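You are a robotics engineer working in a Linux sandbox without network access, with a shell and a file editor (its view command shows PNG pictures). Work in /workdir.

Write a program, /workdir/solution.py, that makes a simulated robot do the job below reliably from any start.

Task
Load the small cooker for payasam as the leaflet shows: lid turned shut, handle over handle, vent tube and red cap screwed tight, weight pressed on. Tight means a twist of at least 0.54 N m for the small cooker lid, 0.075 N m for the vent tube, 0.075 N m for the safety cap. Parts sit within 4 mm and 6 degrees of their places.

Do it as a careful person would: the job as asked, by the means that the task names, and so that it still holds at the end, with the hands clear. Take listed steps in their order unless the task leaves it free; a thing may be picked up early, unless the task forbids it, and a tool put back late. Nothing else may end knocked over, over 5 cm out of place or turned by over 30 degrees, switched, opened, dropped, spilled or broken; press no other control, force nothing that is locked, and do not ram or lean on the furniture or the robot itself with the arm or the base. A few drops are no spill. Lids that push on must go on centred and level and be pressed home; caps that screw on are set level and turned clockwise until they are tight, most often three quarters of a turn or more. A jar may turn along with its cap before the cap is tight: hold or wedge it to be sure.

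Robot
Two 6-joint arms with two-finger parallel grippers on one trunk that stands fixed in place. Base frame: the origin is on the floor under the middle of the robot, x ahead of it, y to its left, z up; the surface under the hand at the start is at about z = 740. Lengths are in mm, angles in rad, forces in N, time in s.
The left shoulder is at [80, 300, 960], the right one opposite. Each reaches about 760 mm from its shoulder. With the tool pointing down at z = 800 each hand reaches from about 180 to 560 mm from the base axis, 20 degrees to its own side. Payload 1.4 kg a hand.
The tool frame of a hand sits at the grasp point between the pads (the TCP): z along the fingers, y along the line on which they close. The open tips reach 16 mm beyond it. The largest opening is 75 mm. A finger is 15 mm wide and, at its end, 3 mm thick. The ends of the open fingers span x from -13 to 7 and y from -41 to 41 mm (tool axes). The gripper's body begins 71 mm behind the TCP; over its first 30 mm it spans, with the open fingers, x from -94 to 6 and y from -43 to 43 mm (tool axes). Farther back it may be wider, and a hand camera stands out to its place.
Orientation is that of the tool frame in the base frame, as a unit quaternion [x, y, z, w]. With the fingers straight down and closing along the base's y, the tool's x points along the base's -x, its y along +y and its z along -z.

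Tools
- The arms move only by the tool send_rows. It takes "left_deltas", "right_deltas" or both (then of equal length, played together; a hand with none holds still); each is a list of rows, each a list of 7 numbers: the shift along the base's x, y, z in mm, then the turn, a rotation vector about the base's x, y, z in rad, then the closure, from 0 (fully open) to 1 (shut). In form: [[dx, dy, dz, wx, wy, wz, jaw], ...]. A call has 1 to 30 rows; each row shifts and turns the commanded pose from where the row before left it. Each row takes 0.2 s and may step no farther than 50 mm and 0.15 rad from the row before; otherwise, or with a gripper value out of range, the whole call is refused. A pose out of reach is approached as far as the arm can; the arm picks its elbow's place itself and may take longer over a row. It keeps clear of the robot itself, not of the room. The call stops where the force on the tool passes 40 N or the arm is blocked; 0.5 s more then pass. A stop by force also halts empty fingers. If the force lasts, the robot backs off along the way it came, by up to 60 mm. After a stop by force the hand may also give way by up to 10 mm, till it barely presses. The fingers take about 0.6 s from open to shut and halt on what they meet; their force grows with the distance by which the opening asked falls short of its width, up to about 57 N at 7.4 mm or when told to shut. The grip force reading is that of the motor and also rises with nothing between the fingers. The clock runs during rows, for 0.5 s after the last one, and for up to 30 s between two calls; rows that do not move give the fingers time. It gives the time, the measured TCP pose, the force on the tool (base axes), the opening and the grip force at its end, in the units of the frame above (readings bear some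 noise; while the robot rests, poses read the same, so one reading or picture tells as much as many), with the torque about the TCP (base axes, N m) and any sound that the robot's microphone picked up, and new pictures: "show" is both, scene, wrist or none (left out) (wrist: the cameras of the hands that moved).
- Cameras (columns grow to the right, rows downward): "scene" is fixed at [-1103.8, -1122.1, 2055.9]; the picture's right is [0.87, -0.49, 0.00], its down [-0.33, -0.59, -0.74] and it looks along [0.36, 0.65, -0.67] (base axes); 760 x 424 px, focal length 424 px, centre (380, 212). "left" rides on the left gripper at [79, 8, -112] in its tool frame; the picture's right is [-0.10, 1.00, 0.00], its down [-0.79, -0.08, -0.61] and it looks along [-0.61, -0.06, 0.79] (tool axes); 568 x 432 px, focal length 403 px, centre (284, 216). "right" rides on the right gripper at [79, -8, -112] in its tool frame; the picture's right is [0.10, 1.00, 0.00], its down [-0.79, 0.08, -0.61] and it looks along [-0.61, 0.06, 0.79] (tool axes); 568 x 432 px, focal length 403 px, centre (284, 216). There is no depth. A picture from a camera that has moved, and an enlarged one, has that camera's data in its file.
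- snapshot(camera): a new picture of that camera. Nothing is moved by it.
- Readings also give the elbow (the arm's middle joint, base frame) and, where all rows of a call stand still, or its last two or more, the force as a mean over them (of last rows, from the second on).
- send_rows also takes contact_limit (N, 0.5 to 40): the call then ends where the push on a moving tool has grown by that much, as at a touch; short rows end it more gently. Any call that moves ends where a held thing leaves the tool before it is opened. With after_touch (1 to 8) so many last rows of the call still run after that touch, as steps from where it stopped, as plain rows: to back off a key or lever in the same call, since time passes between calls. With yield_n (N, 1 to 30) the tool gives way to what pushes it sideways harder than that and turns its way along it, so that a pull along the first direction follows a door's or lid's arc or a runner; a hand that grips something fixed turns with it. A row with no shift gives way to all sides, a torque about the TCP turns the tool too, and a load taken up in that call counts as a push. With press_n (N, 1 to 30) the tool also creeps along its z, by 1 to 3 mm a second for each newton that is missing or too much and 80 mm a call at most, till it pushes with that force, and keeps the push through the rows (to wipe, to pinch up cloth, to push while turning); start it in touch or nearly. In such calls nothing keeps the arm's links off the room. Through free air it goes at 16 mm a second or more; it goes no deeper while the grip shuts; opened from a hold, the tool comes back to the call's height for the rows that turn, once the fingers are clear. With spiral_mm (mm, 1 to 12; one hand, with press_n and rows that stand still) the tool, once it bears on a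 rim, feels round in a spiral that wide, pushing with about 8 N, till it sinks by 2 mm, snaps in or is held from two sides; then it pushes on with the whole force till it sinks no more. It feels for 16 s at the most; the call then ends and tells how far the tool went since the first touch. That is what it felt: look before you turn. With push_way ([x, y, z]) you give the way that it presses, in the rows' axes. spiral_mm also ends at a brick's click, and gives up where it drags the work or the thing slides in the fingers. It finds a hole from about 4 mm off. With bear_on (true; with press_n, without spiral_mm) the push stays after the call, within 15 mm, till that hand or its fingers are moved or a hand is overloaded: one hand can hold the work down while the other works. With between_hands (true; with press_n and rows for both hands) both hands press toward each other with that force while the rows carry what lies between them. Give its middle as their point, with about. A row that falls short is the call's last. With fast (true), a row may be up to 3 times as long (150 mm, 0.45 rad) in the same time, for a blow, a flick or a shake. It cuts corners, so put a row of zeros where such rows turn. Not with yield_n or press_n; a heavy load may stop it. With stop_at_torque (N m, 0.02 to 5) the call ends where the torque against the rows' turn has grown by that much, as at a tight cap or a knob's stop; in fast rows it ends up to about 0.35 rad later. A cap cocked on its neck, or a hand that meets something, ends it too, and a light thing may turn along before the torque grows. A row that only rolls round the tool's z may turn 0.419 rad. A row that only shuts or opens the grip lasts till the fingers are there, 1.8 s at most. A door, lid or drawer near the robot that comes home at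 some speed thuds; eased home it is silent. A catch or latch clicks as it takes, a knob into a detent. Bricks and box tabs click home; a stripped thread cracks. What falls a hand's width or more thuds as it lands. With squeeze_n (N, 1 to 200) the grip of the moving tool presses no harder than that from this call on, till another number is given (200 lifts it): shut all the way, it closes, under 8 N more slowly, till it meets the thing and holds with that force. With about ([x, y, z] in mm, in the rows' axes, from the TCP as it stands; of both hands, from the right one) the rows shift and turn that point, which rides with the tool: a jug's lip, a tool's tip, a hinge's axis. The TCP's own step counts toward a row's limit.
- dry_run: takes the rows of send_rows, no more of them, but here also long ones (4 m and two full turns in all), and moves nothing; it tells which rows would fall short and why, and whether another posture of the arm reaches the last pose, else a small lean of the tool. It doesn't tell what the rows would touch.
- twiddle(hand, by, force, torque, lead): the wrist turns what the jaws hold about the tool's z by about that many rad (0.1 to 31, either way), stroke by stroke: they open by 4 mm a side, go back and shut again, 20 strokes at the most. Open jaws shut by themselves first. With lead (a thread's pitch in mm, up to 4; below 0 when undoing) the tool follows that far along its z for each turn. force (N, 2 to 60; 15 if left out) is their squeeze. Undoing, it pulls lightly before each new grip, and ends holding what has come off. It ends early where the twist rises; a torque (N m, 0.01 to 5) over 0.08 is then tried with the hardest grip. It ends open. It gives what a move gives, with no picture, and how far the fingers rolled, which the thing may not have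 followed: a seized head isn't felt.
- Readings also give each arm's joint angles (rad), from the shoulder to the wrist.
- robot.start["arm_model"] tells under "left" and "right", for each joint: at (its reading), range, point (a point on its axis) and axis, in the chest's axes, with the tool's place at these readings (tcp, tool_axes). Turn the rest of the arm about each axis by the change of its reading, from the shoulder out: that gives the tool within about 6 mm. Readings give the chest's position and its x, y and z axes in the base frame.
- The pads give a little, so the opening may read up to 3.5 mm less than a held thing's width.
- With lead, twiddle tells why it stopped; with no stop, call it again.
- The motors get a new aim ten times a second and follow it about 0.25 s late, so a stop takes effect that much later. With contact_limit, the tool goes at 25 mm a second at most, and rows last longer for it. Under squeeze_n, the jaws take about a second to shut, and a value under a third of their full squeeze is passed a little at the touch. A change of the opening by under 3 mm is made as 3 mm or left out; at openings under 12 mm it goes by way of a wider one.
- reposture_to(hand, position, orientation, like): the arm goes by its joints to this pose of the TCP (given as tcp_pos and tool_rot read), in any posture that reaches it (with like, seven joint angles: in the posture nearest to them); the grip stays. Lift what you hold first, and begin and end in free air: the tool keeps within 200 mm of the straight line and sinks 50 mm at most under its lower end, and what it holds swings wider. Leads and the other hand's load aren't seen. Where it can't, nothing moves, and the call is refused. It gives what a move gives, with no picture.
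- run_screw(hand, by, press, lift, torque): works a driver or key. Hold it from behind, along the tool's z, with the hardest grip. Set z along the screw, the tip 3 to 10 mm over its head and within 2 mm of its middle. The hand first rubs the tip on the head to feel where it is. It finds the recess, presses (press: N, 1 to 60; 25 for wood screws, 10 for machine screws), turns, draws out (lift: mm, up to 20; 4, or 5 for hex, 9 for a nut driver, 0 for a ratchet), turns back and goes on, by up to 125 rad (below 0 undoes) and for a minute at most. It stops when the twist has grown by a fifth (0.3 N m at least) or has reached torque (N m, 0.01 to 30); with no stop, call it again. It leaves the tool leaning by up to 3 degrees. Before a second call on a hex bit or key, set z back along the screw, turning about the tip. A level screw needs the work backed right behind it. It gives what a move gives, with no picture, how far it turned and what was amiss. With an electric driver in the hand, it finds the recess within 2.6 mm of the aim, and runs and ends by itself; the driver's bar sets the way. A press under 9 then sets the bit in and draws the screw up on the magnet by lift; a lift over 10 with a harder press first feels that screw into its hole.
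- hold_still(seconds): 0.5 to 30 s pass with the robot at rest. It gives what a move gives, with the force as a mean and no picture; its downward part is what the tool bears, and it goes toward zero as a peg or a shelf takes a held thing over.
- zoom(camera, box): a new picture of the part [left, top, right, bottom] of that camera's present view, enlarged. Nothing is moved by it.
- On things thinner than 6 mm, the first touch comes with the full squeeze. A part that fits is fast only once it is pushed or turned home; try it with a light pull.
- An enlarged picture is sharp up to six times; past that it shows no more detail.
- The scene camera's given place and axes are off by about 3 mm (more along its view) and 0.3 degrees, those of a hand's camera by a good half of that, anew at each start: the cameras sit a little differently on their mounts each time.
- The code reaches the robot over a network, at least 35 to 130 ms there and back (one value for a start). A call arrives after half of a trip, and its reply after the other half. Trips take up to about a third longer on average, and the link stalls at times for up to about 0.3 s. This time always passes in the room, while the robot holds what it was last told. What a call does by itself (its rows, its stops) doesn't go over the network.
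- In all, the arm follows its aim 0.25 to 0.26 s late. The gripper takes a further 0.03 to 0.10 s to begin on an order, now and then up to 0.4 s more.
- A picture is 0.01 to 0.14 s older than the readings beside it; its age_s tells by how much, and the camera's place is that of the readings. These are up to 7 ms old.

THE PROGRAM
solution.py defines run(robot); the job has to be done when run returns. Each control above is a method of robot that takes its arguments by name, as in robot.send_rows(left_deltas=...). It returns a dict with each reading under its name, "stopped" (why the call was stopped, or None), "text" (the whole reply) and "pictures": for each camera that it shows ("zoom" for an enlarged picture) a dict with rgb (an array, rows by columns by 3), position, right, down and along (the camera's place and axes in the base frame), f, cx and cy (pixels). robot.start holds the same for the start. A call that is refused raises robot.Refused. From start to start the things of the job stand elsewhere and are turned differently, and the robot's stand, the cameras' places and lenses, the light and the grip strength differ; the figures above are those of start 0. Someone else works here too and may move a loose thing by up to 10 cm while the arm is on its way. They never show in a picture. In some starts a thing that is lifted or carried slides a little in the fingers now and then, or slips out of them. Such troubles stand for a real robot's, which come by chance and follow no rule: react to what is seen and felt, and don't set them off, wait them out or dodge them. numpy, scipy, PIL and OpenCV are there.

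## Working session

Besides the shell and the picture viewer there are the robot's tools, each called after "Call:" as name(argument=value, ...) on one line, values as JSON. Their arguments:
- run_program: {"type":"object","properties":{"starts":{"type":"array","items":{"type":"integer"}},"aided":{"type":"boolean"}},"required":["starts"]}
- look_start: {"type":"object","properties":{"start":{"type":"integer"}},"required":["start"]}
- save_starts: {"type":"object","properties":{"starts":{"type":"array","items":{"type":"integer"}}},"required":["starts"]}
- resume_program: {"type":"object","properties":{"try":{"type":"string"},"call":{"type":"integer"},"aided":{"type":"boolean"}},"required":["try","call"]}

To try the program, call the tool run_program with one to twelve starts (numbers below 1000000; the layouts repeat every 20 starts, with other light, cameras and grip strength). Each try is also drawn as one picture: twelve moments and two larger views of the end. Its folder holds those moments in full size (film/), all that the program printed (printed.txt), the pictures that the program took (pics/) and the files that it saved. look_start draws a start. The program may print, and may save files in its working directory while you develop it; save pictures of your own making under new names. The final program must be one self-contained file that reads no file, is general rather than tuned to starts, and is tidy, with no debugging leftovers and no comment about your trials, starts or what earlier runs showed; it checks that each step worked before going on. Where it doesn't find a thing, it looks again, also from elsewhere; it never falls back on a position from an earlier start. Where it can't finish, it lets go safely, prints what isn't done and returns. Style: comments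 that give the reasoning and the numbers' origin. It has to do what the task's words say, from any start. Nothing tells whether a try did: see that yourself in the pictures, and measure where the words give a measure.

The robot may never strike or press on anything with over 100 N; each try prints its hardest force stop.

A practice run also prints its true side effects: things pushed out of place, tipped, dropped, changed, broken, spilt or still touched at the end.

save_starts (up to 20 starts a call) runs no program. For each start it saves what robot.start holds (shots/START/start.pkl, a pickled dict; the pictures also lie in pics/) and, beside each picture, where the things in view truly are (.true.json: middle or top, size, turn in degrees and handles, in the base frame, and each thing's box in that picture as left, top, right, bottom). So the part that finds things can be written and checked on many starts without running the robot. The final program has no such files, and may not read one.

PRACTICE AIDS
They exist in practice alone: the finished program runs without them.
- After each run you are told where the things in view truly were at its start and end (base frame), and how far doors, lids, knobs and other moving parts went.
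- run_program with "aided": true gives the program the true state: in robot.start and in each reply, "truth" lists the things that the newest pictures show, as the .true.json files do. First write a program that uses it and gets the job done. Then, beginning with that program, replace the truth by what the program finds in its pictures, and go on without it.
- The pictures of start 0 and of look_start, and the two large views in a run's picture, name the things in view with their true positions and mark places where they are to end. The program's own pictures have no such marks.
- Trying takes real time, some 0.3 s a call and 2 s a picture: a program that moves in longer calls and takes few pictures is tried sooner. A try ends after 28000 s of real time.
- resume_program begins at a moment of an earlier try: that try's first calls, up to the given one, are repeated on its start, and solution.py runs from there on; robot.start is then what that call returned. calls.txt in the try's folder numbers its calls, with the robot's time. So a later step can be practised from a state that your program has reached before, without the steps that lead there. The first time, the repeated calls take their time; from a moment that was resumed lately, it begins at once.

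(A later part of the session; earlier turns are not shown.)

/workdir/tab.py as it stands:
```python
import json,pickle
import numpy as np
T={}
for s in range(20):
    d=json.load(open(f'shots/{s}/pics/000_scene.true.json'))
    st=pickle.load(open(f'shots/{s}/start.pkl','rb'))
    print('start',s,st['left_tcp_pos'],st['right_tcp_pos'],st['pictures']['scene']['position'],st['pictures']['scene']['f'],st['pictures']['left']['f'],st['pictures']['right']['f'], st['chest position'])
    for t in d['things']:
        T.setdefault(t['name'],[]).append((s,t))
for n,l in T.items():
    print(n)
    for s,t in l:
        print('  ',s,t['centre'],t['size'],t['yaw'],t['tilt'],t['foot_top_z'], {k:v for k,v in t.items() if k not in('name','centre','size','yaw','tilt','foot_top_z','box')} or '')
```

View /workdir/pics/a.png

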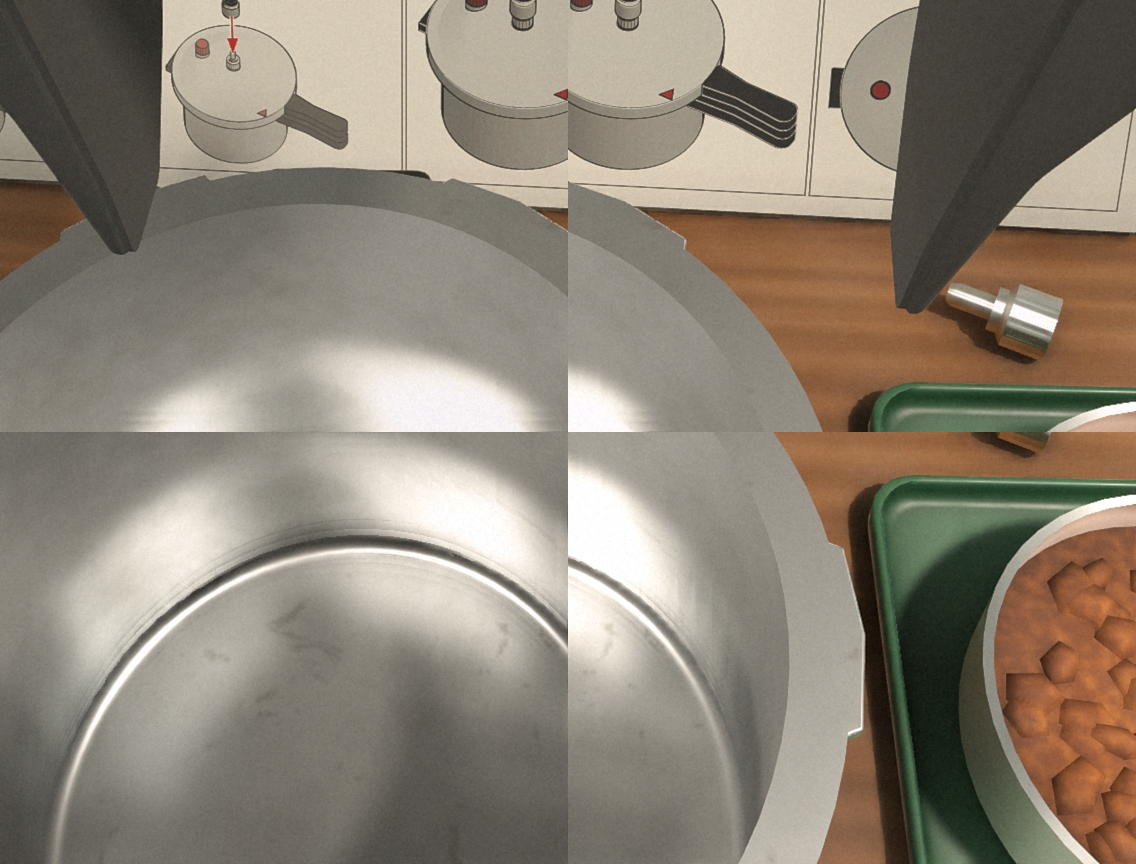

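View /workdir/pics/b.png

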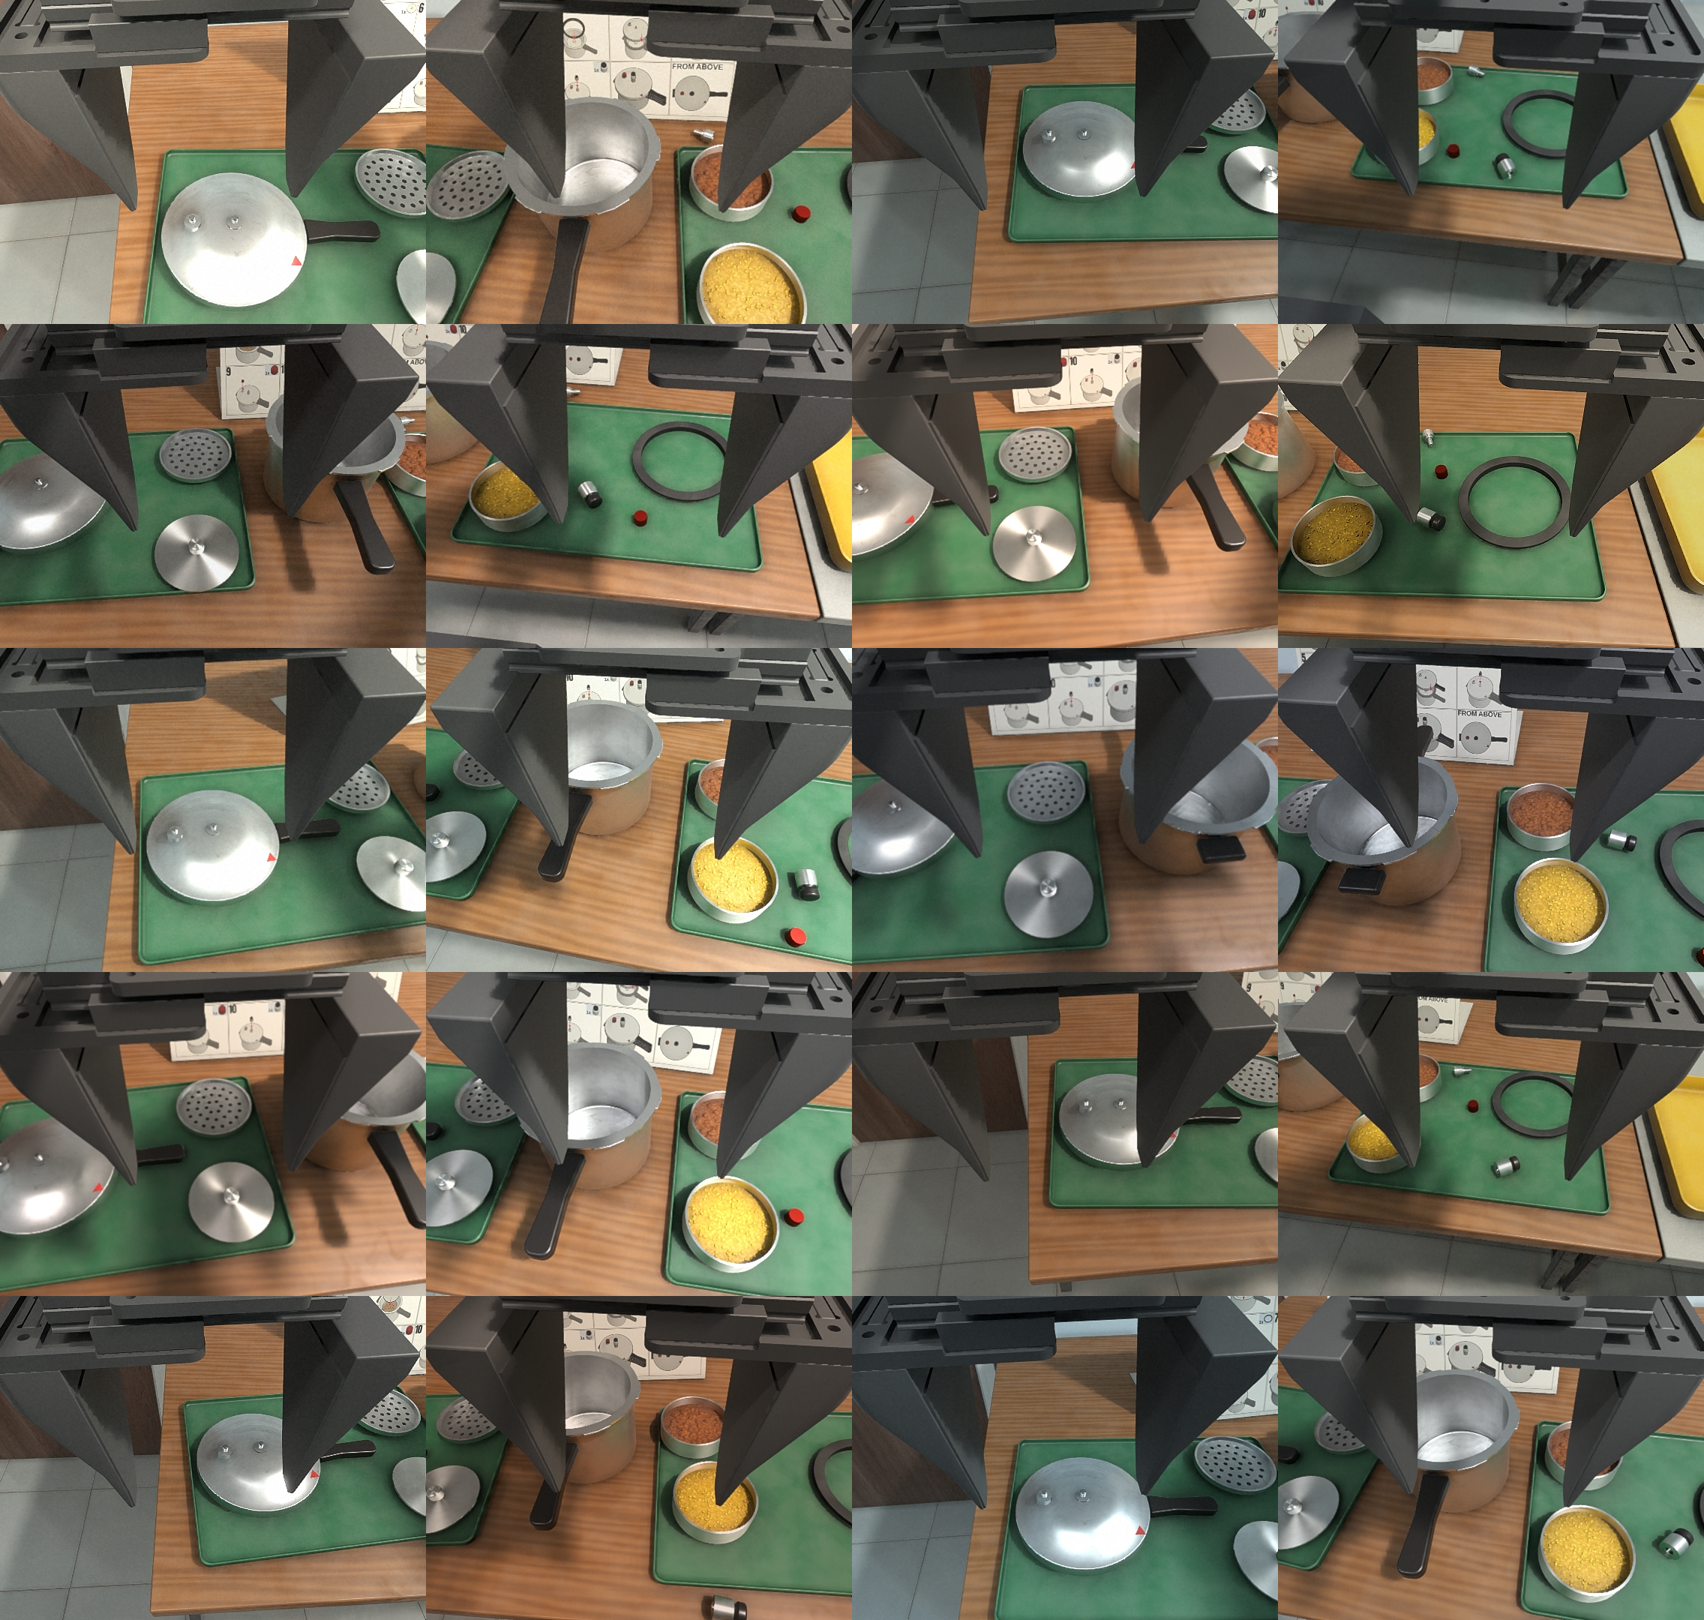

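```bash
mkdir -p /workdir/src /workdir/exp /workdir/tools; cd /workdir
cat > exp/base0.py <<'E'
import numpy as np, pickle
from scipy.spatial.transform import Rotation as Rot

def rot(v): return Rot.from_rotvec(np.asarray(v,float)).as_matrix()
def rotvec(R): return Rot.from_matrix(R).as_rotvec()
def pose(R=None,p=(0,0,0)):
    T=np.eye(4)
    if R is not None: T[:3,:3]=R
    T[:3,3]=p
    return T
def inv(T): return pose(T[:3,:3].T,-T[:3,:3].T@T[:3,3])
def Rz(a): return rot([0,0,a])
def Ry(a): return rot([0,a,0])
def Rx(a): return rot([a,0,0])
DOWN=np.diag([-1.,1,-1])
def wrap(a): return (a+np.pi)%(2*np.pi)-np.pi
LO=np.array([-2.58,-1.535,0.035,-1.535,-1.535,-2.059]); HI=np.array([2.58,2.059,3.054,1.535,1.535,2.059])
def ik(side,T):
    R,p=T[:3,:3],T[:3,3]
    W=p+R@[-44.0,0,-166.4]-[60,300 if side=='left' else -300,960]
    q1=np.arctan2(W[1],W[0]); r=np.hypot(W[0],W[1])
    M=Rz(-q1)@R
    z=M[:,2]
    q5=np.arcsin(np.clip(z[1],-1,1)); ph=np.arctan2(z[0],-z[2])
    N=(Ry(-ph)@Rx(q5)).T@M@DOWN.T
    q6=np.arctan2(N[1,0],N[0,0])
    a=r-73.9*np.sin(ph)-20; b=W[2]+73.9*np.cos(ph)
    d=np.hypot(a,b); c=(d*d-264**2-252.3**2)/(2*264*252.3)
    if abs(c)>1: return None
    e=np.arccos(c)
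    q2=np.arctan2(a,b)-np.arctan2(252.3*np.sin(e),264+252.3*np.cos(e))
    q3=e+0.240
    q4=np.pi-ph-q2-q3
    return np.array([q1,q2,q3,q4,q5,q6])
def margin(side,T):
    q=ik(side,T)
    return -1 if q is None else min((q-LO).min(),(HI-q).min())
class Bot:
    def __init__(s,robot):
        s.r=robot; s.last=robot.start; s.jaw={'left':0.,'right':0.}; s.log=[]
        s.cmd={h:s.T(h) for h in('left','right')}
    def T(s,h): return pose(Rot.from_quat(s.last[h+'_tool_rot']).as_matrix(),s.last[h+'_tcp_pos'])
    def go(s,h,T,jaw=None,step=35,show=None,still=1,**kw):
        if jaw is not None: s.jaw[h]=jaw
        C=s.cmd[h]
        d=T[:3,3]-C[:3,3]; w=rotvec(T[:3,:3]@C[:3,:3].T)
        n=int(max(np.linalg.norm(d)/step,np.linalg.norm(w)/0.13))+1
        rows=[[*(d/n),*(w/n),s.jaw[h]]]*n+[[0]*6+[s.jaw[h]]]*still
        if show: kw['show']=show
        while rows:
            s.last=s.r.send_rows(**{h+'_deltas':rows[:30]},**kw); rows=rows[30:]
        s.cmd[h]=T.copy()
        for l in s.last['text'].split('\n'):
            if 'reach' in l or 'stop' in l or 'sound' in l or 'hear' in l: print('!!',l)
        if 'out of reach' in s.last['text'] or s.last['stopped']: s.cmd[h]=s.T(h)
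        return s.last
    def rec(s,tag,**kw):
        s.log.append(dict(s.last,tag=tag,cmd={h:v.copy() for h,v in s.cmd.items()},**kw))
    def save(s): pickle.dump((s.r.start,s.log),open('log.pkl','wb'))
E
cat > exp/e1.py <<'E'
def run(robot):
    b=Bot(robot); rng=np.random.default_rng(1)
    tr={t['name']:np.array(t['centre']) for t in robot.start['truth']}
    trays=[np.array(t['centre']) for t in robot.start['truth'] if t['name']=='green tray']
    for h in ('right','left'):
        sg=1 if h=='left' else -1
        tray=max(trays,key=lambda c:sg*c[1])
        home=b.T(h)
        n=0
        while n<24:
            tgt=tray+[rng.uniform(-60,100),rng.uniform(-120,120)-sg*60,0]
            R=Rz(rng.uniform(-1.5,1.5))@Ry(rng.uniform(-0.3,0.6))@Rx(rng.uniform(-0.3,0.3))@DOWN
            look=R@np.array([-0.61,0,0.79]); look=R@Ry(0.2)@np.array([-0.61,0,0.79])
            p=tgt-look*rng.uniform(330,480)-R@[79,0,-112]
            T=pose(R,p)
            if p[2]<960 or p[0]<220 or p[0]>520 or sg*p[1]<60: continue
            C=b.cmd[h]; w=rotvec(R@C[:3,:3].T)
            if min(margin(h,pose(rot(w*u)@C[:3,:3],C[:3,3]*(1-u)+p*u)) for u in np.linspace(0.1,1,10))<0.06: continue
            b.go(h,T,show='wrist'); b.rec(h); n+=1
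            E=inv(T)@b.T(h)
            print(h,p.round(),(b.T(h)[:3,3]-p).round(1),np.degrees(rotvec(E[:3,:3])).round(1),ik(h,b.T(h)).round(3),b.last[h+'_joint angles'])
        b.go(h,pose(DOWN,[290,sg*330,1010]))
    b.save()
E
cat exp/base0.py exp/e1.py > solution.py
python3 - <<'E'
exec(open('/workdir/exp/base0.py').read())
print(ik('left',pose(DOWN,[307.6,300.9,1010.3])), ik('right',pose(DOWN,[200.8,-519.6,1009.7])))
for z in (750,780,820,860,900,940,980,1020):
    out=[]
    for tilt in (0,10,20,30):
      for yaw in (0,90):
        rs=[r for r in range(100,800,2) if margin('right',pose(Ry(-np.radians(tilt))@Rz(np.radians(yaw))@DOWN,[60+r,-300,z]))>0.02]
        out.append((min(rs),max(rs)) if rs else None)
    print(z,out)
E
```

```text
[ 0.00308641  0.07885388  1.62304585  1.43969292  0.         -0.00308641] [-0.8712401   0.06104352  1.64455803  1.43599111  0.          0.8712401 ]
750 [(100, 490), (100, 532), (102, 532), (140, 574), (146, 576), (182, 616), (190, 616), (224, 654)]
780 [(100, 488), (100, 530), (100, 530), (122, 572), (128, 572), (170, 614), (178, 614), (218, 652)]
820 [(100, 482), (100, 524), (100, 524), (100, 566), (100, 566), (100, 608), (100, 610), (188, 650)]
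860 [(100, 470), (100, 512), (100, 514), (100, 556), (100, 556), (100, 600), (100, 600), (100, 642)]
900 [(100, 450), (100, 492), (100, 500), (100, 544), (100, 544), (100, 588), (100, 588), (100, 632)]
940 [(100, 422), (100, 464), (100, 480), (100, 526), (100, 526), (100, 572), (100, 572), (100, 618)]
980 [(100, 378), (106, 420), (100, 450), (100, 498), (100, 506), (100, 554), (100, 552), (100, 600)]
1020 [(154, 294), (192, 336), (104, 406), (132, 456), (100, 476), (112, 528), (100, 528), (112, 578)]
```

Call:
run_program(starts=[0,9], aided=true)

```text
start 0: the program ran to its end; ended at 124 s after 50 calls; force stops 0; side effects: none; picture: runs/005_start0/film.png
truly, at the start (base frame, mm): small cooker middle [395.0, -180.0, 801.0], turned 180.0 degrees; cooker grid middle [454.0, 11.0, 753.0], turned 84.0 degrees; dal pan middle [310.0, -365.0, 762.0], turned 90.0 degrees; jaggery pan middle [460.0, -365.0, 762.0], turned 90.0 degrees; pan cover middle [295.0, 29.0, 757.0], turned 84.0 degrees; rubber gasket middle [439.0, -609.0, 749.0], turned -110.0 degrees; small cooker lid middle [397.0, 215.0, 769.0], turned -96.0 degrees; vent tube middle [561.0, -339.0, 750.0], turned 65.0 degrees; safety cap middle [418.0, -455.0, 751.0], turned -110.0 degrees; whistle weight middle [222.0, -461.0, 752.0], turned 89.0 degrees; green tray middle [390.0, 159.0, 746.0], turned -96.0 degrees; green tray middle [385.0, -505.0, 746.0], turned -90.0 degrees; cooker leaflet middle [702.0, -187.0, 873.0], turned -93.0 degrees
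truly, at the end (base frame, mm): small cooker middle [395.0, -180.0, 801.0], turned 180.0 degrees; cooker grid middle [454.0, 11.0, 753.0], turned 84.0 degrees; dal pan middle [310.0, -365.0, 762.0], turned 90.0 degrees; jaggery pan middle [460.0, -365.0, 762.0], turned 90.0 degrees; pan cover middle [295.0, 29.0, 757.0], turned 84.0 degrees; rubber gasket middle [439.0, -609.0, 749.0], turned -110.0 degrees; small cooker lid middle [397.0, 215.0, 769.0], turned -96.0 degrees; vent tube middle [561.0, -339.0, 750.0], turned 65.0 degrees; safety cap middle [418.0, -455.0, 751.0], turned -110.0 degrees; whistle weight middle [222.0, -461.0, 752.0], turned 89.0 degrees; green tray middle [390.0, 159.0, 746.0], turned -96.0 degrees; green tray middle [385.0, -505.0, 746.0], turned -90.0 degrees
-1.  -0.3] [ 0.3 -0.1 -0.3] [-0.823 -0.084  1.683  1.46   0.22  -0.073] [0.822, -0.084, 0.0, 1.682, 1.459, 1.791, -0.073]
left [ 282.  242. 1013.] [-0.2  1.  -0.8] [-0.   0.1 -0.4] [-0.321 -0.261  1.915  1.237 -0.078 -0.708] [0.321, -0.26, 0.0, 1.915, 1.237, 1.492, -0.707]
left [252. 231. 979.] [ 0.2 -0.1 -1.3] [-0.2  0.1  0.2] [-0.247 -0.14   1.963  1.279 -0.195 -0.295] [0.246, -0.138, 0.0, 1.962, 1.279, 1.374, -0.297]
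left [269.  68. 970.] [ 0.7 -1.5 -0.9] [ 0.4 -0.3  0.1] [-0.79   0.316  1.502  1.314 -0.043  0.179] [0.791, 0.316, 0.0, 1.504, 1.312, 1.529, 0.18]
left [ 254.  129. 1005.] [ 0.6  0.3 -1.5] [-0.2  0.3 -0.3] [-0.546 -0.017  1.758  1.268 -0.242  0.124] [0.546, -0.017, 0.0, 1.759, 1.267, 1.33, 0.126]
left [260. 174. 999.] [-0.1 -0.7 -1.2] [ 0.2  0.1 -0.2] [-0.557 -0.098  1.83   1.266 -0.003  0.024] [0.557, -0.098, 0.0, 1.831, 1.265, 1.567, 0.024]
left [341. 174. 980.] [-0.2  0.2 -0.4] [-0.1  0.  -0.1] [-0.463  0.045  1.767  1.101 -0.101 -0.741] [0.463, 0.047, 0.0, 1.766, 1.101, 1.47, -0.74]
left [221.  92. 978.] [ 0.9 -0.7 -0.4] [0.2 0.1 0.1] [-0.863 -0.083  1.903  1.094 -0.     0.294] [0.862, -0.084, 0.0, 1.904, 1.093, 1.571, 0.293]
left [440. 113. 992.] [ 0.1  0.5 -1.9] [-0.2 -0.1  0. ] [-0.175  0.471  1.361  1.236 -0.49   1.572] [0.175, 0.473, 0.0, 1.36, 1.237, 1.08, 1.573]
left [ 366.  217. 1019.] [ 1.3 -1.  -1. ] [ 0.2  0.2 -0.2] [ 0.086  0.108  1.697  1.273 -0.453  1.216] [-0.087, 0.108, 0.0, 1.698, 1.271, 1.117, 1.216]
left [ 364.   78. 1071.] [ 0.4 -1.4 -0.4] [0.2 0.5 0.2] [-0.454  0.099  1.452  1.305 -0.168  1.971] [0.454, 0.098, 0.0, 1.454, 1.304, 1.403, 1.972]
left [284. 149. 991.] [ 0.3  0.  -0.7] [-0.2  0.3 -0.1] [-0.494  0.13   1.646  1.385  0.016  0.736] [0.492, 0.129, 0.0, 1.646, 1.384, 1.587, 0.737]
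left [330.  96. 972.] [-0.3  0.1 -0.5] [-0.   0.  -0.3] [-0.596  0.245  1.569  1.163  0.016  0.47 ] [0.597, 0.246, 0.0, 1.567, 1.162, 1.588, 0.469]
left [ 242.  137. 1017.] [ 1.7 -1.8 -1.5] [ 0.3 -0.1  0.1] [-0.638 -0.242  1.895  1.251  0.099  1.138] [0.637, -0.243, 0.0, 1.895, 1.25, 1.67, 1.138]
left [ 373.   94. 1019.] [ 2.1  0.2 -0.2] [-0.1 -0.   0.3] [-0.453  0.196  1.479  1.233 -0.017  1.483] [0.454, 0.194, 0.0, 1.482, 1.229, 1.553, 1.484]
left [302. 142. 999.] [ 2.8  0.5 -1.5] [-0.4 -0.3 -0.2] [-0.363  0.096  1.681  1.255 -0.235  0.519] [0.363, 0.098, 0.0, 1.681, 1.255, 1.333, 0.518]
left [ 272.   90. 1041.] [ 0.5  0.6 -2.1] [0.  0.5 0.2] [-0.566  0.01   1.61   1.359 -0.137  1.178] [0.567, 0.01, 0.0, 1.609, 1.36, 1.436, 1.18]

start 9: the program ran to its end; ended at 131 s after 50 calls; force stops 0; side effects: none; picture: runs/005_start9/film.png
truly, at the start (base frame, mm): small cooker middle [429.0, -182.0, 801.0], turned -178.0 degrees; cooker grid middle [522.0, 12.0, 753.0], turned 86.0 degrees; dal pan middle [360.0, -365.0, 762.0], turned 90.0 degrees; jaggery pan middle [510.0, -365.0, 762.0], turned 90.0 degrees; pan cover middle [362.0, 24.0, 757.0], turned 86.0 degrees; rubber gasket middle [435.0, -605.0, 749.0], turned 90.0 degrees; small cooker lid middle [456.0, 215.0, 769.0], turned -94.0 degrees; vent tube middle [647.0, -436.0, 750.0], turned 164.0 degrees; whistle weight middle [392.0, -481.0, 756.0], turned -43.0 degrees; green tray middle [452.0, 158.0, 746.0], turned -94.0 degrees; green tray middle [435.0, -505.0, 746.0], turned -90.0 degrees
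truly, at the end (base frame, mm): small cooker middle [429.0, -182.0, 801.0], turned -178.0 degrees; cooker grid middle [522.0, 12.0, 753.0], turned 86.0 degrees; dal pan middle [360.0, -365.0, 762.0], turned 90.0 degrees; jaggery pan middle [510.0, -365.0, 762.0], turned 90.0 degrees; pan cover middle [362.0, 24.0, 757.0], turned 86.0 degrees; rubber gasket middle [435.0, -605.0, 749.0], turned 90.0 degrees; small cooker lid middle [456.0, 215.0, 769.0], turned -94.0 degrees; vent tube middle [647.0, -436.0, 750.0], turned 164.0 degrees; whistle weight middle [392.0, -481.0, 756.0], turned -43.0 degrees; green tray middle [435.0, -505.0, 746.0], turned -90.0 degrees; green tray middle [452.0, 158.0, 746.0], turned -94.0 degrees
2.5  1.3 -1.1] [-0.5 -0.2  0.3] [-0.195  0.095  1.731  1.28  -0.194 -0.349] [0.195, 0.094, 0.0, 1.731, 1.281, 1.377, -0.349]
left [331.  67. 970.] [-1.1  1.6 -0.5] [ 0.4 -0.5  0.3] [-0.679  0.495  1.248  1.39  -0.044  0.064] [0.679, 0.494, 0.0, 1.25, 1.389, 1.527, 0.063]
left [ 316.  128. 1005.] [ 0.   1.1 -1.2] [-0.3  0.2 -0.4] [-0.451  0.196  1.523  1.313 -0.25   0.029] [0.452, 0.197, 0.0, 1.524, 1.312, 1.321, 0.03]
left [322. 173. 999.] [-0.   0.3 -1.1] [ 0.1 -0.1 -0.6] [-0.451  0.106  1.626  1.264 -0.017 -0.073] [0.45, 0.106, 0.0, 1.623, 1.265, 1.553, -0.075]
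left [403. 173. 980.] [ 1.4 -0.5 -0.7] [-0.1  0.  -0.4] [-0.388  0.273  1.502  1.145 -0.117 -0.808] [0.387, 0.274, 0.0, 1.501, 1.145, 1.452, -0.81]
left [283.  91. 978.] [ 1.4 -1.4  1.5] [ 0.3 -0.2  0.2] [-0.713  0.085  1.727  1.099 -0.036  0.145] [0.712, 0.087, 0.0, 1.724, 1.101, 1.534, 0.145]
left [502. 112. 992.] [-1.7 -0.6 -0.8] [ 0.1 -0.3  0.1] [-0.157  0.761  0.889  1.421 -0.488  1.554] [0.157, 0.761, 0.0, 0.888, 1.421, 1.082, 1.552]
left [ 428.  216. 1019.] [ 2.2  1.  -2.2] [ 0.1  0.1 -0.4] [ 0.074  0.353  1.398  1.321 -0.45   1.233] [-0.073, 0.353, 0.0, 1.398, 1.319, 1.122, 1.234]
left [ 426.   77. 1071.] [ 0.7  0.5 -1.8] [0.1 0.3 0.2] [-0.379  0.34   1.156  1.375 -0.185  1.897] [0.379, 0.342, 0.0, 1.154, 1.377, 1.386, 1.897]
left [392.  95. 972.] [-0.4 -1.  -1.4] [-0.1  0.2 -0.3] [-0.514  0.468  1.268  1.242  0.003  0.39 ] [0.515, 0.469, 0.0, 1.265, 1.243, 1.573, 0.389]
left [ 304.  136. 1017.] [1.8 0.2 0.7] [ 0.5 -0.2  0.2] [-0.499 -0.053  1.728  1.213  0.064  1.001] [0.499, -0.051, 0.0, 1.726, 1.215, 1.635, 1.002]
left [ 383.   99. 1036.] [-2.1  0.9 -1.9] [-0.4 -0.2  0.4] [-0.422  0.085  1.59   1.179 -0.061  1.933] [0.422, 0.087, 0.0, 1.588, 1.182, 1.511, 1.934]
left [ 435.   93. 1019.] [-0.8  0.7 -1.2] [ 0.2  0.1 -0.2] [-0.387  0.417  1.192  1.295 -0.036  1.426] [0.387, 0.419, 0.0, 1.192, 1.295, 1.536, 1.424]
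left [364. 141. 999.] [ 3.5 -0.1 -1.3] [-0.3 -0.3 -0.3] [-0.305  0.335  1.388  1.322 -0.243  0.462] [0.305, 0.335, 0.0, 1.388, 1.323, 1.328, 0.463]
left [ 334.   89. 1041.] [ 0.5 -0.4 -0.1] [0.1 0.2 0.5] [-0.475  0.228  1.355  1.406 -0.147  1.082] [0.475, 0.227, 0.0, 1.358, 1.403, 1.422, 1.082]
left [329.  78. 996.] [-0.4  0.   0.8] [ 0.1  0.4 -0.3] [-0.622  0.288  1.417  1.27  -0.019  0.481] [0.623, 0.286, 0.0, 1.419, 1.267, 1.552, 0.48]
left [396.  82. 962.] [ 1.5  0.5 -0.4] [0.1 0.1 0.3] [-0.542  0.39   1.416  1.23   0.187  1.631] [0.543, 0.389, 0.0, 1.419, 1.229, 1.758, 1.63]
```

```bash
cd /workdir; cat > tools/vis.py <<'E'
import numpy as np, pickle, cv2, sys
exec(open('/workdir/exp/base0.py').read())
def camT(pic):
    M=np.stack([pic['right'],pic['down'],pic['along']],1).astype(float)
    U,_,V=np.linalg.svd(M); return pose(U@V,pic['position'])
def proj(T,pic,P):
    Q=(np.asarray(P,float)-T[:3,3])@T[:3,:3]
    return np.stack([pic['f']*Q[...,0]/Q[...,2]+pic['cx']-0.5,pic['f']*Q[...,1]/Q[...,2]+pic['cy']-0.5],-1)
def circ(c,r,n=72):
    a=np.arange(n)*2*np.pi/n
    return np.stack([c[0]+r*np.cos(a),c[1]+r*np.sin(a),np.full(n,float(c[2]))],1)
def sheet(ims,cols,name,scale=1.0,flip=True):
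    h,w=ims[0].shape[:2]; rows=(len(ims)+cols-1)//cols
    W=np.zeros((h*rows,w*cols,3),np.uint8)
    for i,im in enumerate(ims):
        im=cv2.resize(im,(w,h)) if im.shape[:2]!=(h,w) else im
        W[(i//cols)*h:(i//cols+1)*h,(i%cols)*w:(i%cols+1)*w]=im[::-1,::-1] if flip else im
    if scale!=1: W=cv2.resize(W,None,fx=scale,fy=scale,interpolation=cv2.INTER_AREA)
    cv2.imwrite('/workdir/pics/'+name+'.png',W[...,::-1])
def dots(im,uv,col=(255,0,255),r=1):
    for u,v in uv:
        if np.isfinite(u+v) and abs(u)<5000 and abs(v)<5000: cv2.circle(im,(int(round(u*16)),int(round(v*16))),int(r*16),col,-1,cv2.LINE_AA,4)
E
python3 - <<'E'
exec(open('/workdir/tools/vis.py').read())
st,log=pickle.load(open('runs/005_start0/log.pkl','rb'))
ims=[]
for e in log[0:48:4]:
    pic=e['pictures'][e['tag']]; im=pic['rgb'].copy(); T=camT(pic)
    for t in st['truth']:
        c=t['centre']
        if t['name'] in('dal pan','jaggery pan','cooker grid','rubber gasket'): dots(im,proj(T,pic,circ([c[0],c[1],t['foot_top_z'][1]],t['size'][0]/2)))
        if t['name']=='pan cover': dots(im,proj(T,pic,circ([c[0],c[1],750],56)))
    ims.append(im)
sheet(ims,4,'a',0.75)
E
```

```text
(no output)
```

View /workdir/pics/a.png

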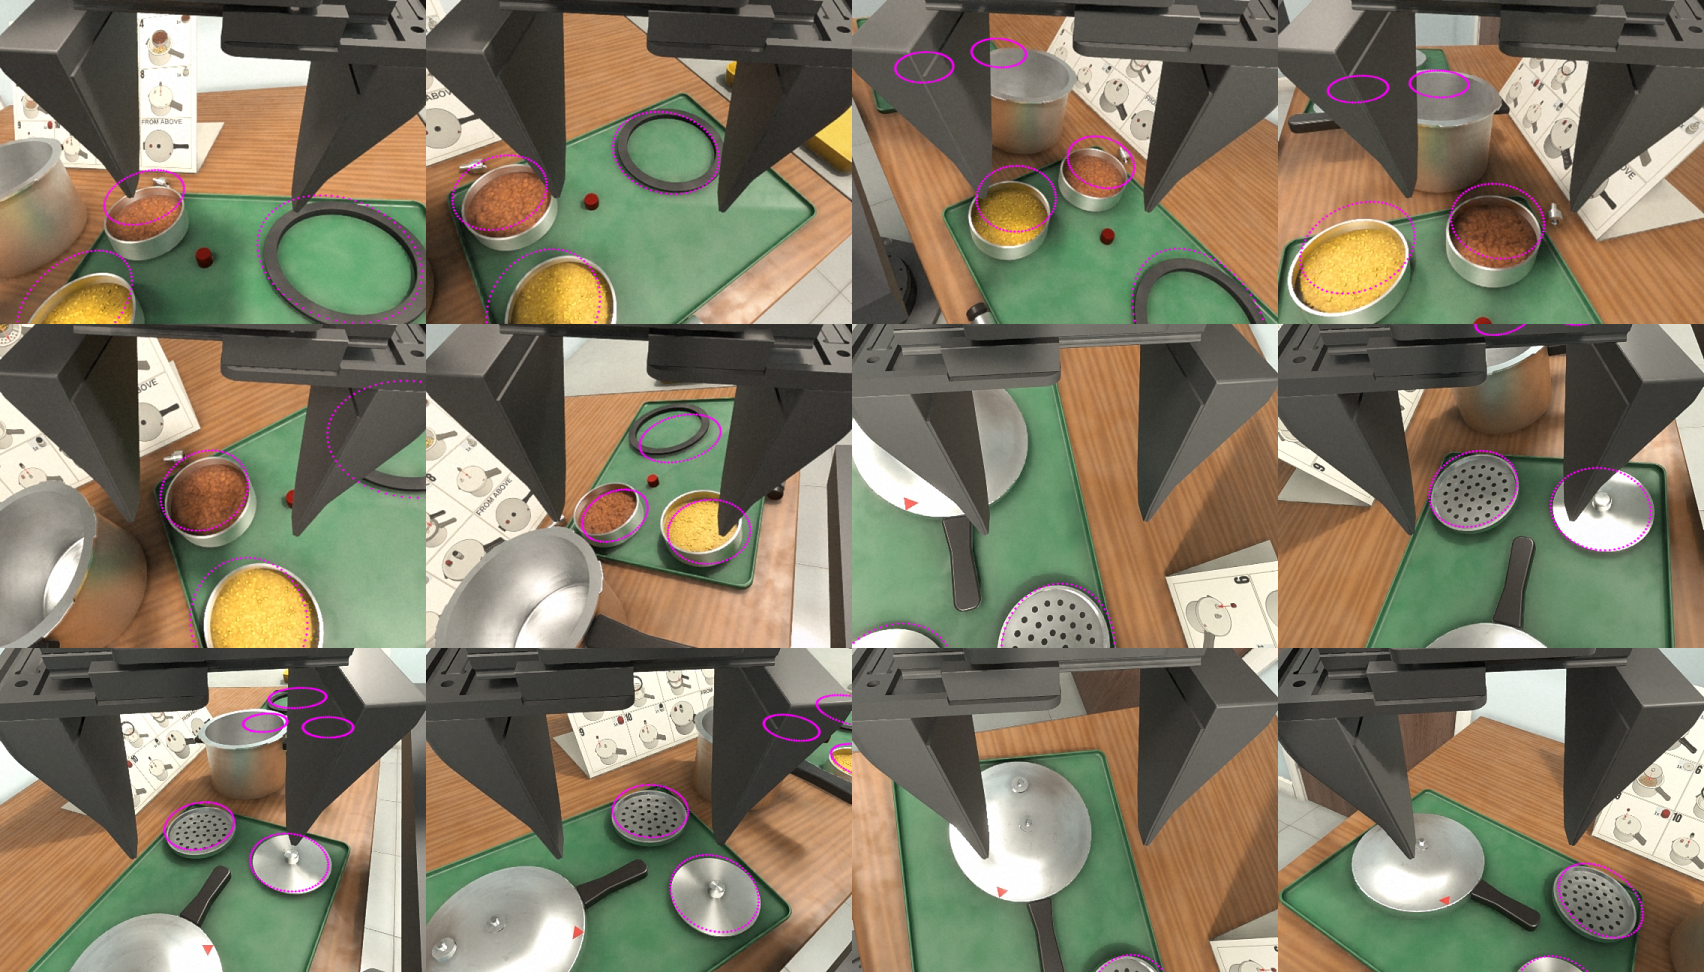

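```bash
cd /workdir; cat > tools/sfm.py <<'E'
exec(open('/workdir/tools/vis.py').read())
from scipy.optimize import least_squares
from scipy.sparse import lil_matrix
def gmask(h):
    m=np.full((432,568),255,np.uint8)
    P=np.array([[0,310],[60,260],[165,150],[195,150],[195,345],[280,340],[375,330],[375,135],[405,135],[470,215],[568,290],[568,432],[0,432]])
    if h=='right': P=P*[-1,1]+[568,0]
    cv2.fillPoly(m,[P.astype(np.int32)],0); return cv2.erode(m,np.ones((13,13),np.uint8))
def feats(pic,h,z=748,s=1.6):
    T=camT(pic)
    # top-down rectification
    c=T[:3,3]; xs=np.arange(100,900,1/s); ys=np.arange(c[1]-450,c[1]+450,1/s)
    P=np.stack([*np.meshgrid(xs,ys),np.full((len(ys),len(xs)),z)],-1)
    uv=proj(T,pic,P).astype(np.float32); dep=(P-c)@T[:3,2]
    g=cv2.cvtColor(pic['rgb'],cv2.COLOR_RGB2GRAY)
    im=cv2.remap(g,uv[...,0],uv[...,1],cv2.INTER_CUBIC); m=cv2.remap(gmask(h),uv[...,0],uv[...,1],cv2.INTER_NEAREST); m[(dep<50)|(dep>750)]=0
    m=cv2.erode(m,np.ones((9,9),np.uint8))
    k,d=cv2.SIFT_create(contrastThreshold=0.012,enable_precise_upscale=True).detectAndCompute(im,m)
    xy=np.array([q.pt for q in k]); W=np.stack([xs[0]+xy[:,0]/s,ys[0]+xy[:,1]/s,np.full(len(xy),z)],1)
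    return proj(T,pic,W),W,d,np.array([q.angle for q in k])
def rays(pic,uv): return np.stack([(uv[:,0]+0.5-pic['cx'])/pic['f'],(uv[:,1]+0.5-pic['cy'])/pic['f'],np.ones(len(uv))],1)
def matches(es,h):
    F=[feats(e['pictures'][h],h) for e in es]; out=[]
    for i in range(len(es)):
        for j in range(i):
            a,b=F[i],F[j]
            D=np.sqrt(np.maximum(0,(a[2]**2).sum(1)[:,None]+(b[2]**2).sum(1)[None]-2*a[2]@b[2].T))
            far=np.linalg.norm(a[1][:,None]-b[1][None],axis=2)>70
            D[far|(np.abs((a[3][:,None]-b[3][None]+180)%360-180)>25)]=1e4
            o=np.argsort(D,1)[:,:2]; r=np.arange(len(D))
            ok=(D[r,o[:,0]]<0.75*np.minimum(D[r,o[:,1]],400))&(D.argmin(0)[o[:,0]]==r)
            if ok.sum()>=12: out.append((i,j,rays(es[i]['pictures'][h],a[0][ok]),rays(es[j]['pictures'][h],b[0][o[ok,0]])))
    return out
def epi(Ti,Tj,a,b):
    ra=a@Ti[:3,:3].T; rb=b@Tj[:3,:3].T; t=Tj[:3,3]-Ti[:3,3]
    na=np.cross(t,ra); nb=np.cross(t,rb)
    return 402.7*(na*rb).sum(1)/np.sqrt(((na@Tj[:3,:3])[:,:2]**2).sum(1)+((nb@Ti[:3,:3])[:,:2]**2).sum(1))
def chain(h,q):
    sg=1 if h=='left' else -1
    T=pose(Rz(q[0]),[60,300*sg,960]); J=[(T[:3,3],T[:3,2])]
    T=T@pose(Ry(q[1]),[20,0,0]); J.append((T[:3,3],T[:3,1]))
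    T=T@pose(Ry(q[2]-0.240),[0,0,264]); J.append((T[:3,3],T[:3,1]))
    T=T@pose(Ry(q[3]+0.240-np.pi),[0,0,252.3]); J.append((T[:3,3],T[:3,1]))
    T=T@pose(Rx(q[4]),[0,0,-73.9]); J.append((T[:3,3],T[:3,0]))
    T=T@pose(Rz(q[5])); J.append((T[:3,3],T[:3,2]))
    return T@pose(DOWN,[-44,0,-166.4]),J
def toolT(e,h): return pose(Rot.from_quat(e[h+'_tool_rot']).as_matrix(),e[h+'_tcp_pos'])
E
python3 - <<'E'
exec(open('/workdir/tools/sfm.py').read())
import time
for run in ('005_start0','005_start9'):
  st,log=pickle.load(open(f'runs/{run}/log.pkl','rb'))
  for h in('right','left'):
    es=[e for e in log if e['tag']==h]
    t=time.time(); M=matches(es,h); print(run,h,len(M),sum(len(m[2]) for m in M),time.time()-t)
    pickle.dump(M,open(f'runs/{run}/M_{h}.pkl','wb'))
    X=[inv(toolT(e,h))@camT(e['pictures'][h]) for e in es]
    print(np.mean(X,0).round(4),np.std([x[:3,3] for x in X],0))
    T=toolT(es[0],h); print(np.abs(chain(h,ik(h,T))[0]-T).max())
E
```

```text
005_start0 right 276 33732 142.58922028541565
[[ 9.77000e-02 -7.87700e-01 -6.08200e-01  7.83858e+01]
 [ 9.95200e-01  7.71000e-02  6.00000e-02 -7.39020e+00]
 [-4.00000e-04 -6.11200e-01  7.91500e-01 -1.12028e+02]
 [ 0.00000e+00  0.00000e+00  0.00000e+00  1.00000e+00]] [0.46668025 0.53990388 0.18689623]
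1.1368683772161603e-13
005_start0 left 276 37670 79.79832077026367
[[-9.660000e-02 -7.878000e-01 -6.084000e-01  7.968820e+01]
 [ 9.953000e-01 -7.640000e-02 -5.920000e-02  7.792600e+00]
 [ 2.000000e-04 -6.112000e-01  7.914000e-01 -1.126251e+02]
 [ 0.000000e+00  0.000000e+00  0.000000e+00  1.000000e+00]] [0.34083873 0.68515746 0.14572654]
2.2737367544323206e-13
005_start9 right 276 38549 65.41018438339233
[[ 9.700000e-02 -7.869000e-01 -6.094000e-01  7.838410e+01]
 [ 9.953000e-01  7.720000e-02  5.870000e-02 -8.099500e+00]
 [ 8.000000e-04 -6.122000e-01  7.907000e-01 -1.119493e+02]
 [ 0.000000e+00  0.000000e+00  0.000000e+00  1.000000e+00]] [0.4615608  0.61206469 0.13990181]
3.410605131648481e-13
005_start9 left 276 47855 95.47002005577087
[[-9.800000e-02 -7.868000e-01 -6.094000e-01  7.907430e+01]
 [ 9.952000e-01 -7.710000e-02 -6.050000e-02  8.373600e+00]
 [ 6.000000e-04 -6.124000e-01  7.905000e-01 -1.127223e+02]
 [ 0.000000e+00  0.000000e+00  0.000000e+00  1.000000e+00]] [0.72846515 0.37101031 0.22791063]
2.2737367544323206e-13
```

```bash
cd /workdir; cat > tools/ba.py <<'E'
exec(open('/workdir/tools/sfm.py').read())
np.set_printoptions(suppress=True,precision=2,linewidth=200)
def grav(h,q):
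    T,J=chain(h,q)
    ms=[(1,1.47,(J[1][0]+J[2][0])/2),(2,0.98,(J[2][0]+J[3][0])/2),(3,0.47,J[3][0]*0.5+J[4][0]*0.5),(4,0.4,J[4][0]),(5,0.7,(T@[-30,0,-90,1])[:3])]
    return np.array([sum(np.cross((c-J[j][0])/1000,[0,0,-9.81*m])@J[j][1] for k,m,c in ms if k>=j) for j in range(6)])
def load(run,h):
    st,log=pickle.load(open(f'/workdir/runs/{run}/log.pkl','rb'))
    es=[e for e in log if e['tag']==h]; M=pickle.load(open(f'/workdir/runs/{run}/M_{h}.pkl','rb'))
    M=[(i,j,a[::max(1,len(a)//40)],b[::max(1,len(a)//40)]) for i,j,a,b in M]
    X=np.mean([inv(toolT(e,h))@camT(e['pictures'][h]) for e in es],0); U,_,V=np.linalg.svd(X[:3,:3]); X[:3,:3]=U@V
    return st,es,M,X
def stack(M):
    return np.concatenate([[i]*len(a) for i,j,a,b in M]),np.concatenate([[j]*len(a) for i,j,a,b in M]),np.concatenate([m[2] for m in M]),np.concatenate([m[3] for m in M])
def epis(Ts,S):
    I,J,a,b=S; Ts=np.array(Ts); Ri,Rj=Ts[I,:3,:3],Ts[J,:3,:3]
    ra=np.einsum('nij,nj->ni',Ri,a); rb=np.einsum('nij,nj->ni',Rj,b); t=Ts[J,:3,3]-Ts[I,:3,3]
    na=np.cross(t,ra); nb=np.cross(t,rb)
    return 402.7*(na*rb).sum(1)/np.sqrt((np.einsum('ni,nij->nj',na,Rj)[:,:2]**2).sum(1)+(np.einsum('ni,nij->nj',nb,Ri)[:,:2]**2).sum(1))
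def gn(f,x,prior,scales,it=4):
    for sc in scales:
        for _ in range(it):
            r=f(x); Jm=np.stack([(f(x+np.eye(len(x))[k]*prior[k]*1e-3)-r)/(prior[k]*1e-3) for k in range(len(x))],1)
            w=1/(1+(r/sc)**2)/sc**2*0.25
            H=Jm.T@(Jm*w[:,None])+np.diag(1/prior**2)
            x=x-np.linalg.solve(H,Jm.T@(r*w)+x/prior**2)
    return x,np.sqrt(np.diag(np.linalg.inv(H)))
if __name__=='__main__':
 for run in ('005_start0','005_start9'):
  for h in('right','left'):
    st,es,M,X=load(run,h); S=stack(M)
    Q=[ik(h,camT(e['pictures'][h])@inv(X)) for e in es]; G=[grav(h,q) for q in Q]
    d=np.radians(1)
    def poses(x,dq=None):
        Xc=X@pose(rot(x[12:15]*d),x[15:18])
        return [chain(h,q+(x[:6]+x[6:12]*g+(0 if dq is None else dq[k]))*d)[0]@Xc for k,(q,g) in enumerate(zip(Q,G))]
    pr=np.array([2]*6+[.01,.3,.3,1,1,1]+[.2]*3+[2]*3,float)
    x,s=gn(lambda x:epis(poses(x),S),np.zeros(18),pr,[10,3,1,.5])
    r=epis(poses(x),S); print(run,h,'med',np.median(np.abs(r))); print(x); print(s)
    n=len(es)
    f=lambda y:epis(poses(x+y[:18],y[18:].reshape(n,6)),S)
    y,s=gn(f,np.zeros(18+6*n),np.r_[pr,[.5]*6*n],[1,.4],3)
    print('free med',np.median(np.abs(f(y))),'std dq',y[18:].reshape(n,6).std(0)); print(x+y[:18])
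    pickle.dump((Q,G,x+y[:18],y[18:].reshape(n,6),poses(x+y[:18],y[18:].reshape(n,6))),open(f'/workdir/runs/{run}/B_{h}.pkl','wb'))
    print('G mean/std',np.mean(G,0),np.std(G,0))
E
time python3 tools/ba.py
```

```text
005_start0 right med 0.9964237866712373
[-0.   -1.05  0.02 -0.13  2.85 -2.2   0.    0.08  0.35  0.13  0.69  1.61  0.09 -0.01  0.03 -0.47  2.63 -0.03]
[2.   0.12 0.37 0.09 0.01 0.2  0.01 0.01 0.06 0.09 0.12 0.55 0.03 0.12 0.15 0.43 0.37 0.42]
free med 0.7380687889682858 std dq [0.13 0.08 0.09 0.09 0.08 0.08]
[-0.    0.18 -0.19 -0.43  2.92 -2.39  0.    0.06  0.26  0.53  0.83  1.53  0.06 -0.04 -0.    0.13  0.9   1.47]
G mean/std [0.   5.71 5.18 0.11 0.01 0.  ] [0.   2.08 0.17 0.19 0.09 0.02]
005_start0 left med 1.53684705422094
[-0.   -0.35 -0.77 -1.69 -0.34 -0.8   0.    0.04  0.34  0.14  0.78  0.62  0.11 -0.07 -0.06  0.67 -0.81  2.42]
[2.   0.19 0.5  0.14 0.01 0.2  0.01 0.01 0.07 0.11 0.14 0.49 0.02 0.12 0.15 0.44 0.4  0.43]
free med 1.3311196834145105 std dq [0.09 0.1  0.09 0.11 0.08 0.12]
[-0.    0.55 -1.09 -1.74 -0.25 -0.91  0.    0.05  0.32  0.32  0.93  0.68  0.1  -0.12 -0.11  0.94 -0.57  1.68]
G mean/std [ 0.    5.74  5.19  0.12  0.07 -0.01] [0.   1.7  0.14 0.16 0.14 0.02]
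005_start9 right med 0.63604038075286
[ 0.   -0.85  1.92  0.32  1.    4.04  0.    0.06 -0.05  0.61  0.8   1.46  0.26  0.01  0.   -1.53  2.54 -4.7 ]
[2.   0.13 0.37 0.09 0.01 0.2  0.01 0.   0.06 0.1  0.12 0.52 0.03 0.12 0.15 0.43 0.35 0.42]
free med 0.2690841091013595 std dq [0.12 0.07 0.09 0.09 0.09 0.08]
[ 0.   -0.11  1.59  0.53  1.12  3.92  0.    0.04 -0.1   0.68  1.1   1.38  0.2   0.06  0.04 -1.49  1.53 -3.96]
G mean/std [ 0.    6.36  5.22  0.15  0.03 -0.  ] [0.   2.08 0.16 0.17 0.09 0.02]
005_start9 left med 1.0884499978423756
[-0.   -0.5   1.89 -6.37  0.01  1.18  0.    0.05 -0.28  0.7   1.16  0.5  -0.31  0.01  0.   -0.43 -2.64  0.32]
[2.   0.17 0.56 0.2  0.01 0.2  0.01 0.   0.08 0.13 0.15 0.49 0.03 0.12 0.15 0.45 0.37 0.53]
free med 0.6529501239918761 std dq [0.13 0.17 0.13 0.19 0.1  0.11]
[-0.    0.07  1.58 -6.34  0.42  1.41  0.    0.08 -0.28  0.67  1.11  0.57 -0.12 -0.03 -0.02 -0.72 -0.32  1.21]
G mean/std [ 0.    7.47  5.22  0.16  0.08 -0.01] [0.   1.68 0.12 0.14 0.13 0.02]
real	0m27.535s
user	0m34.273s
sys	0m0.544s
```

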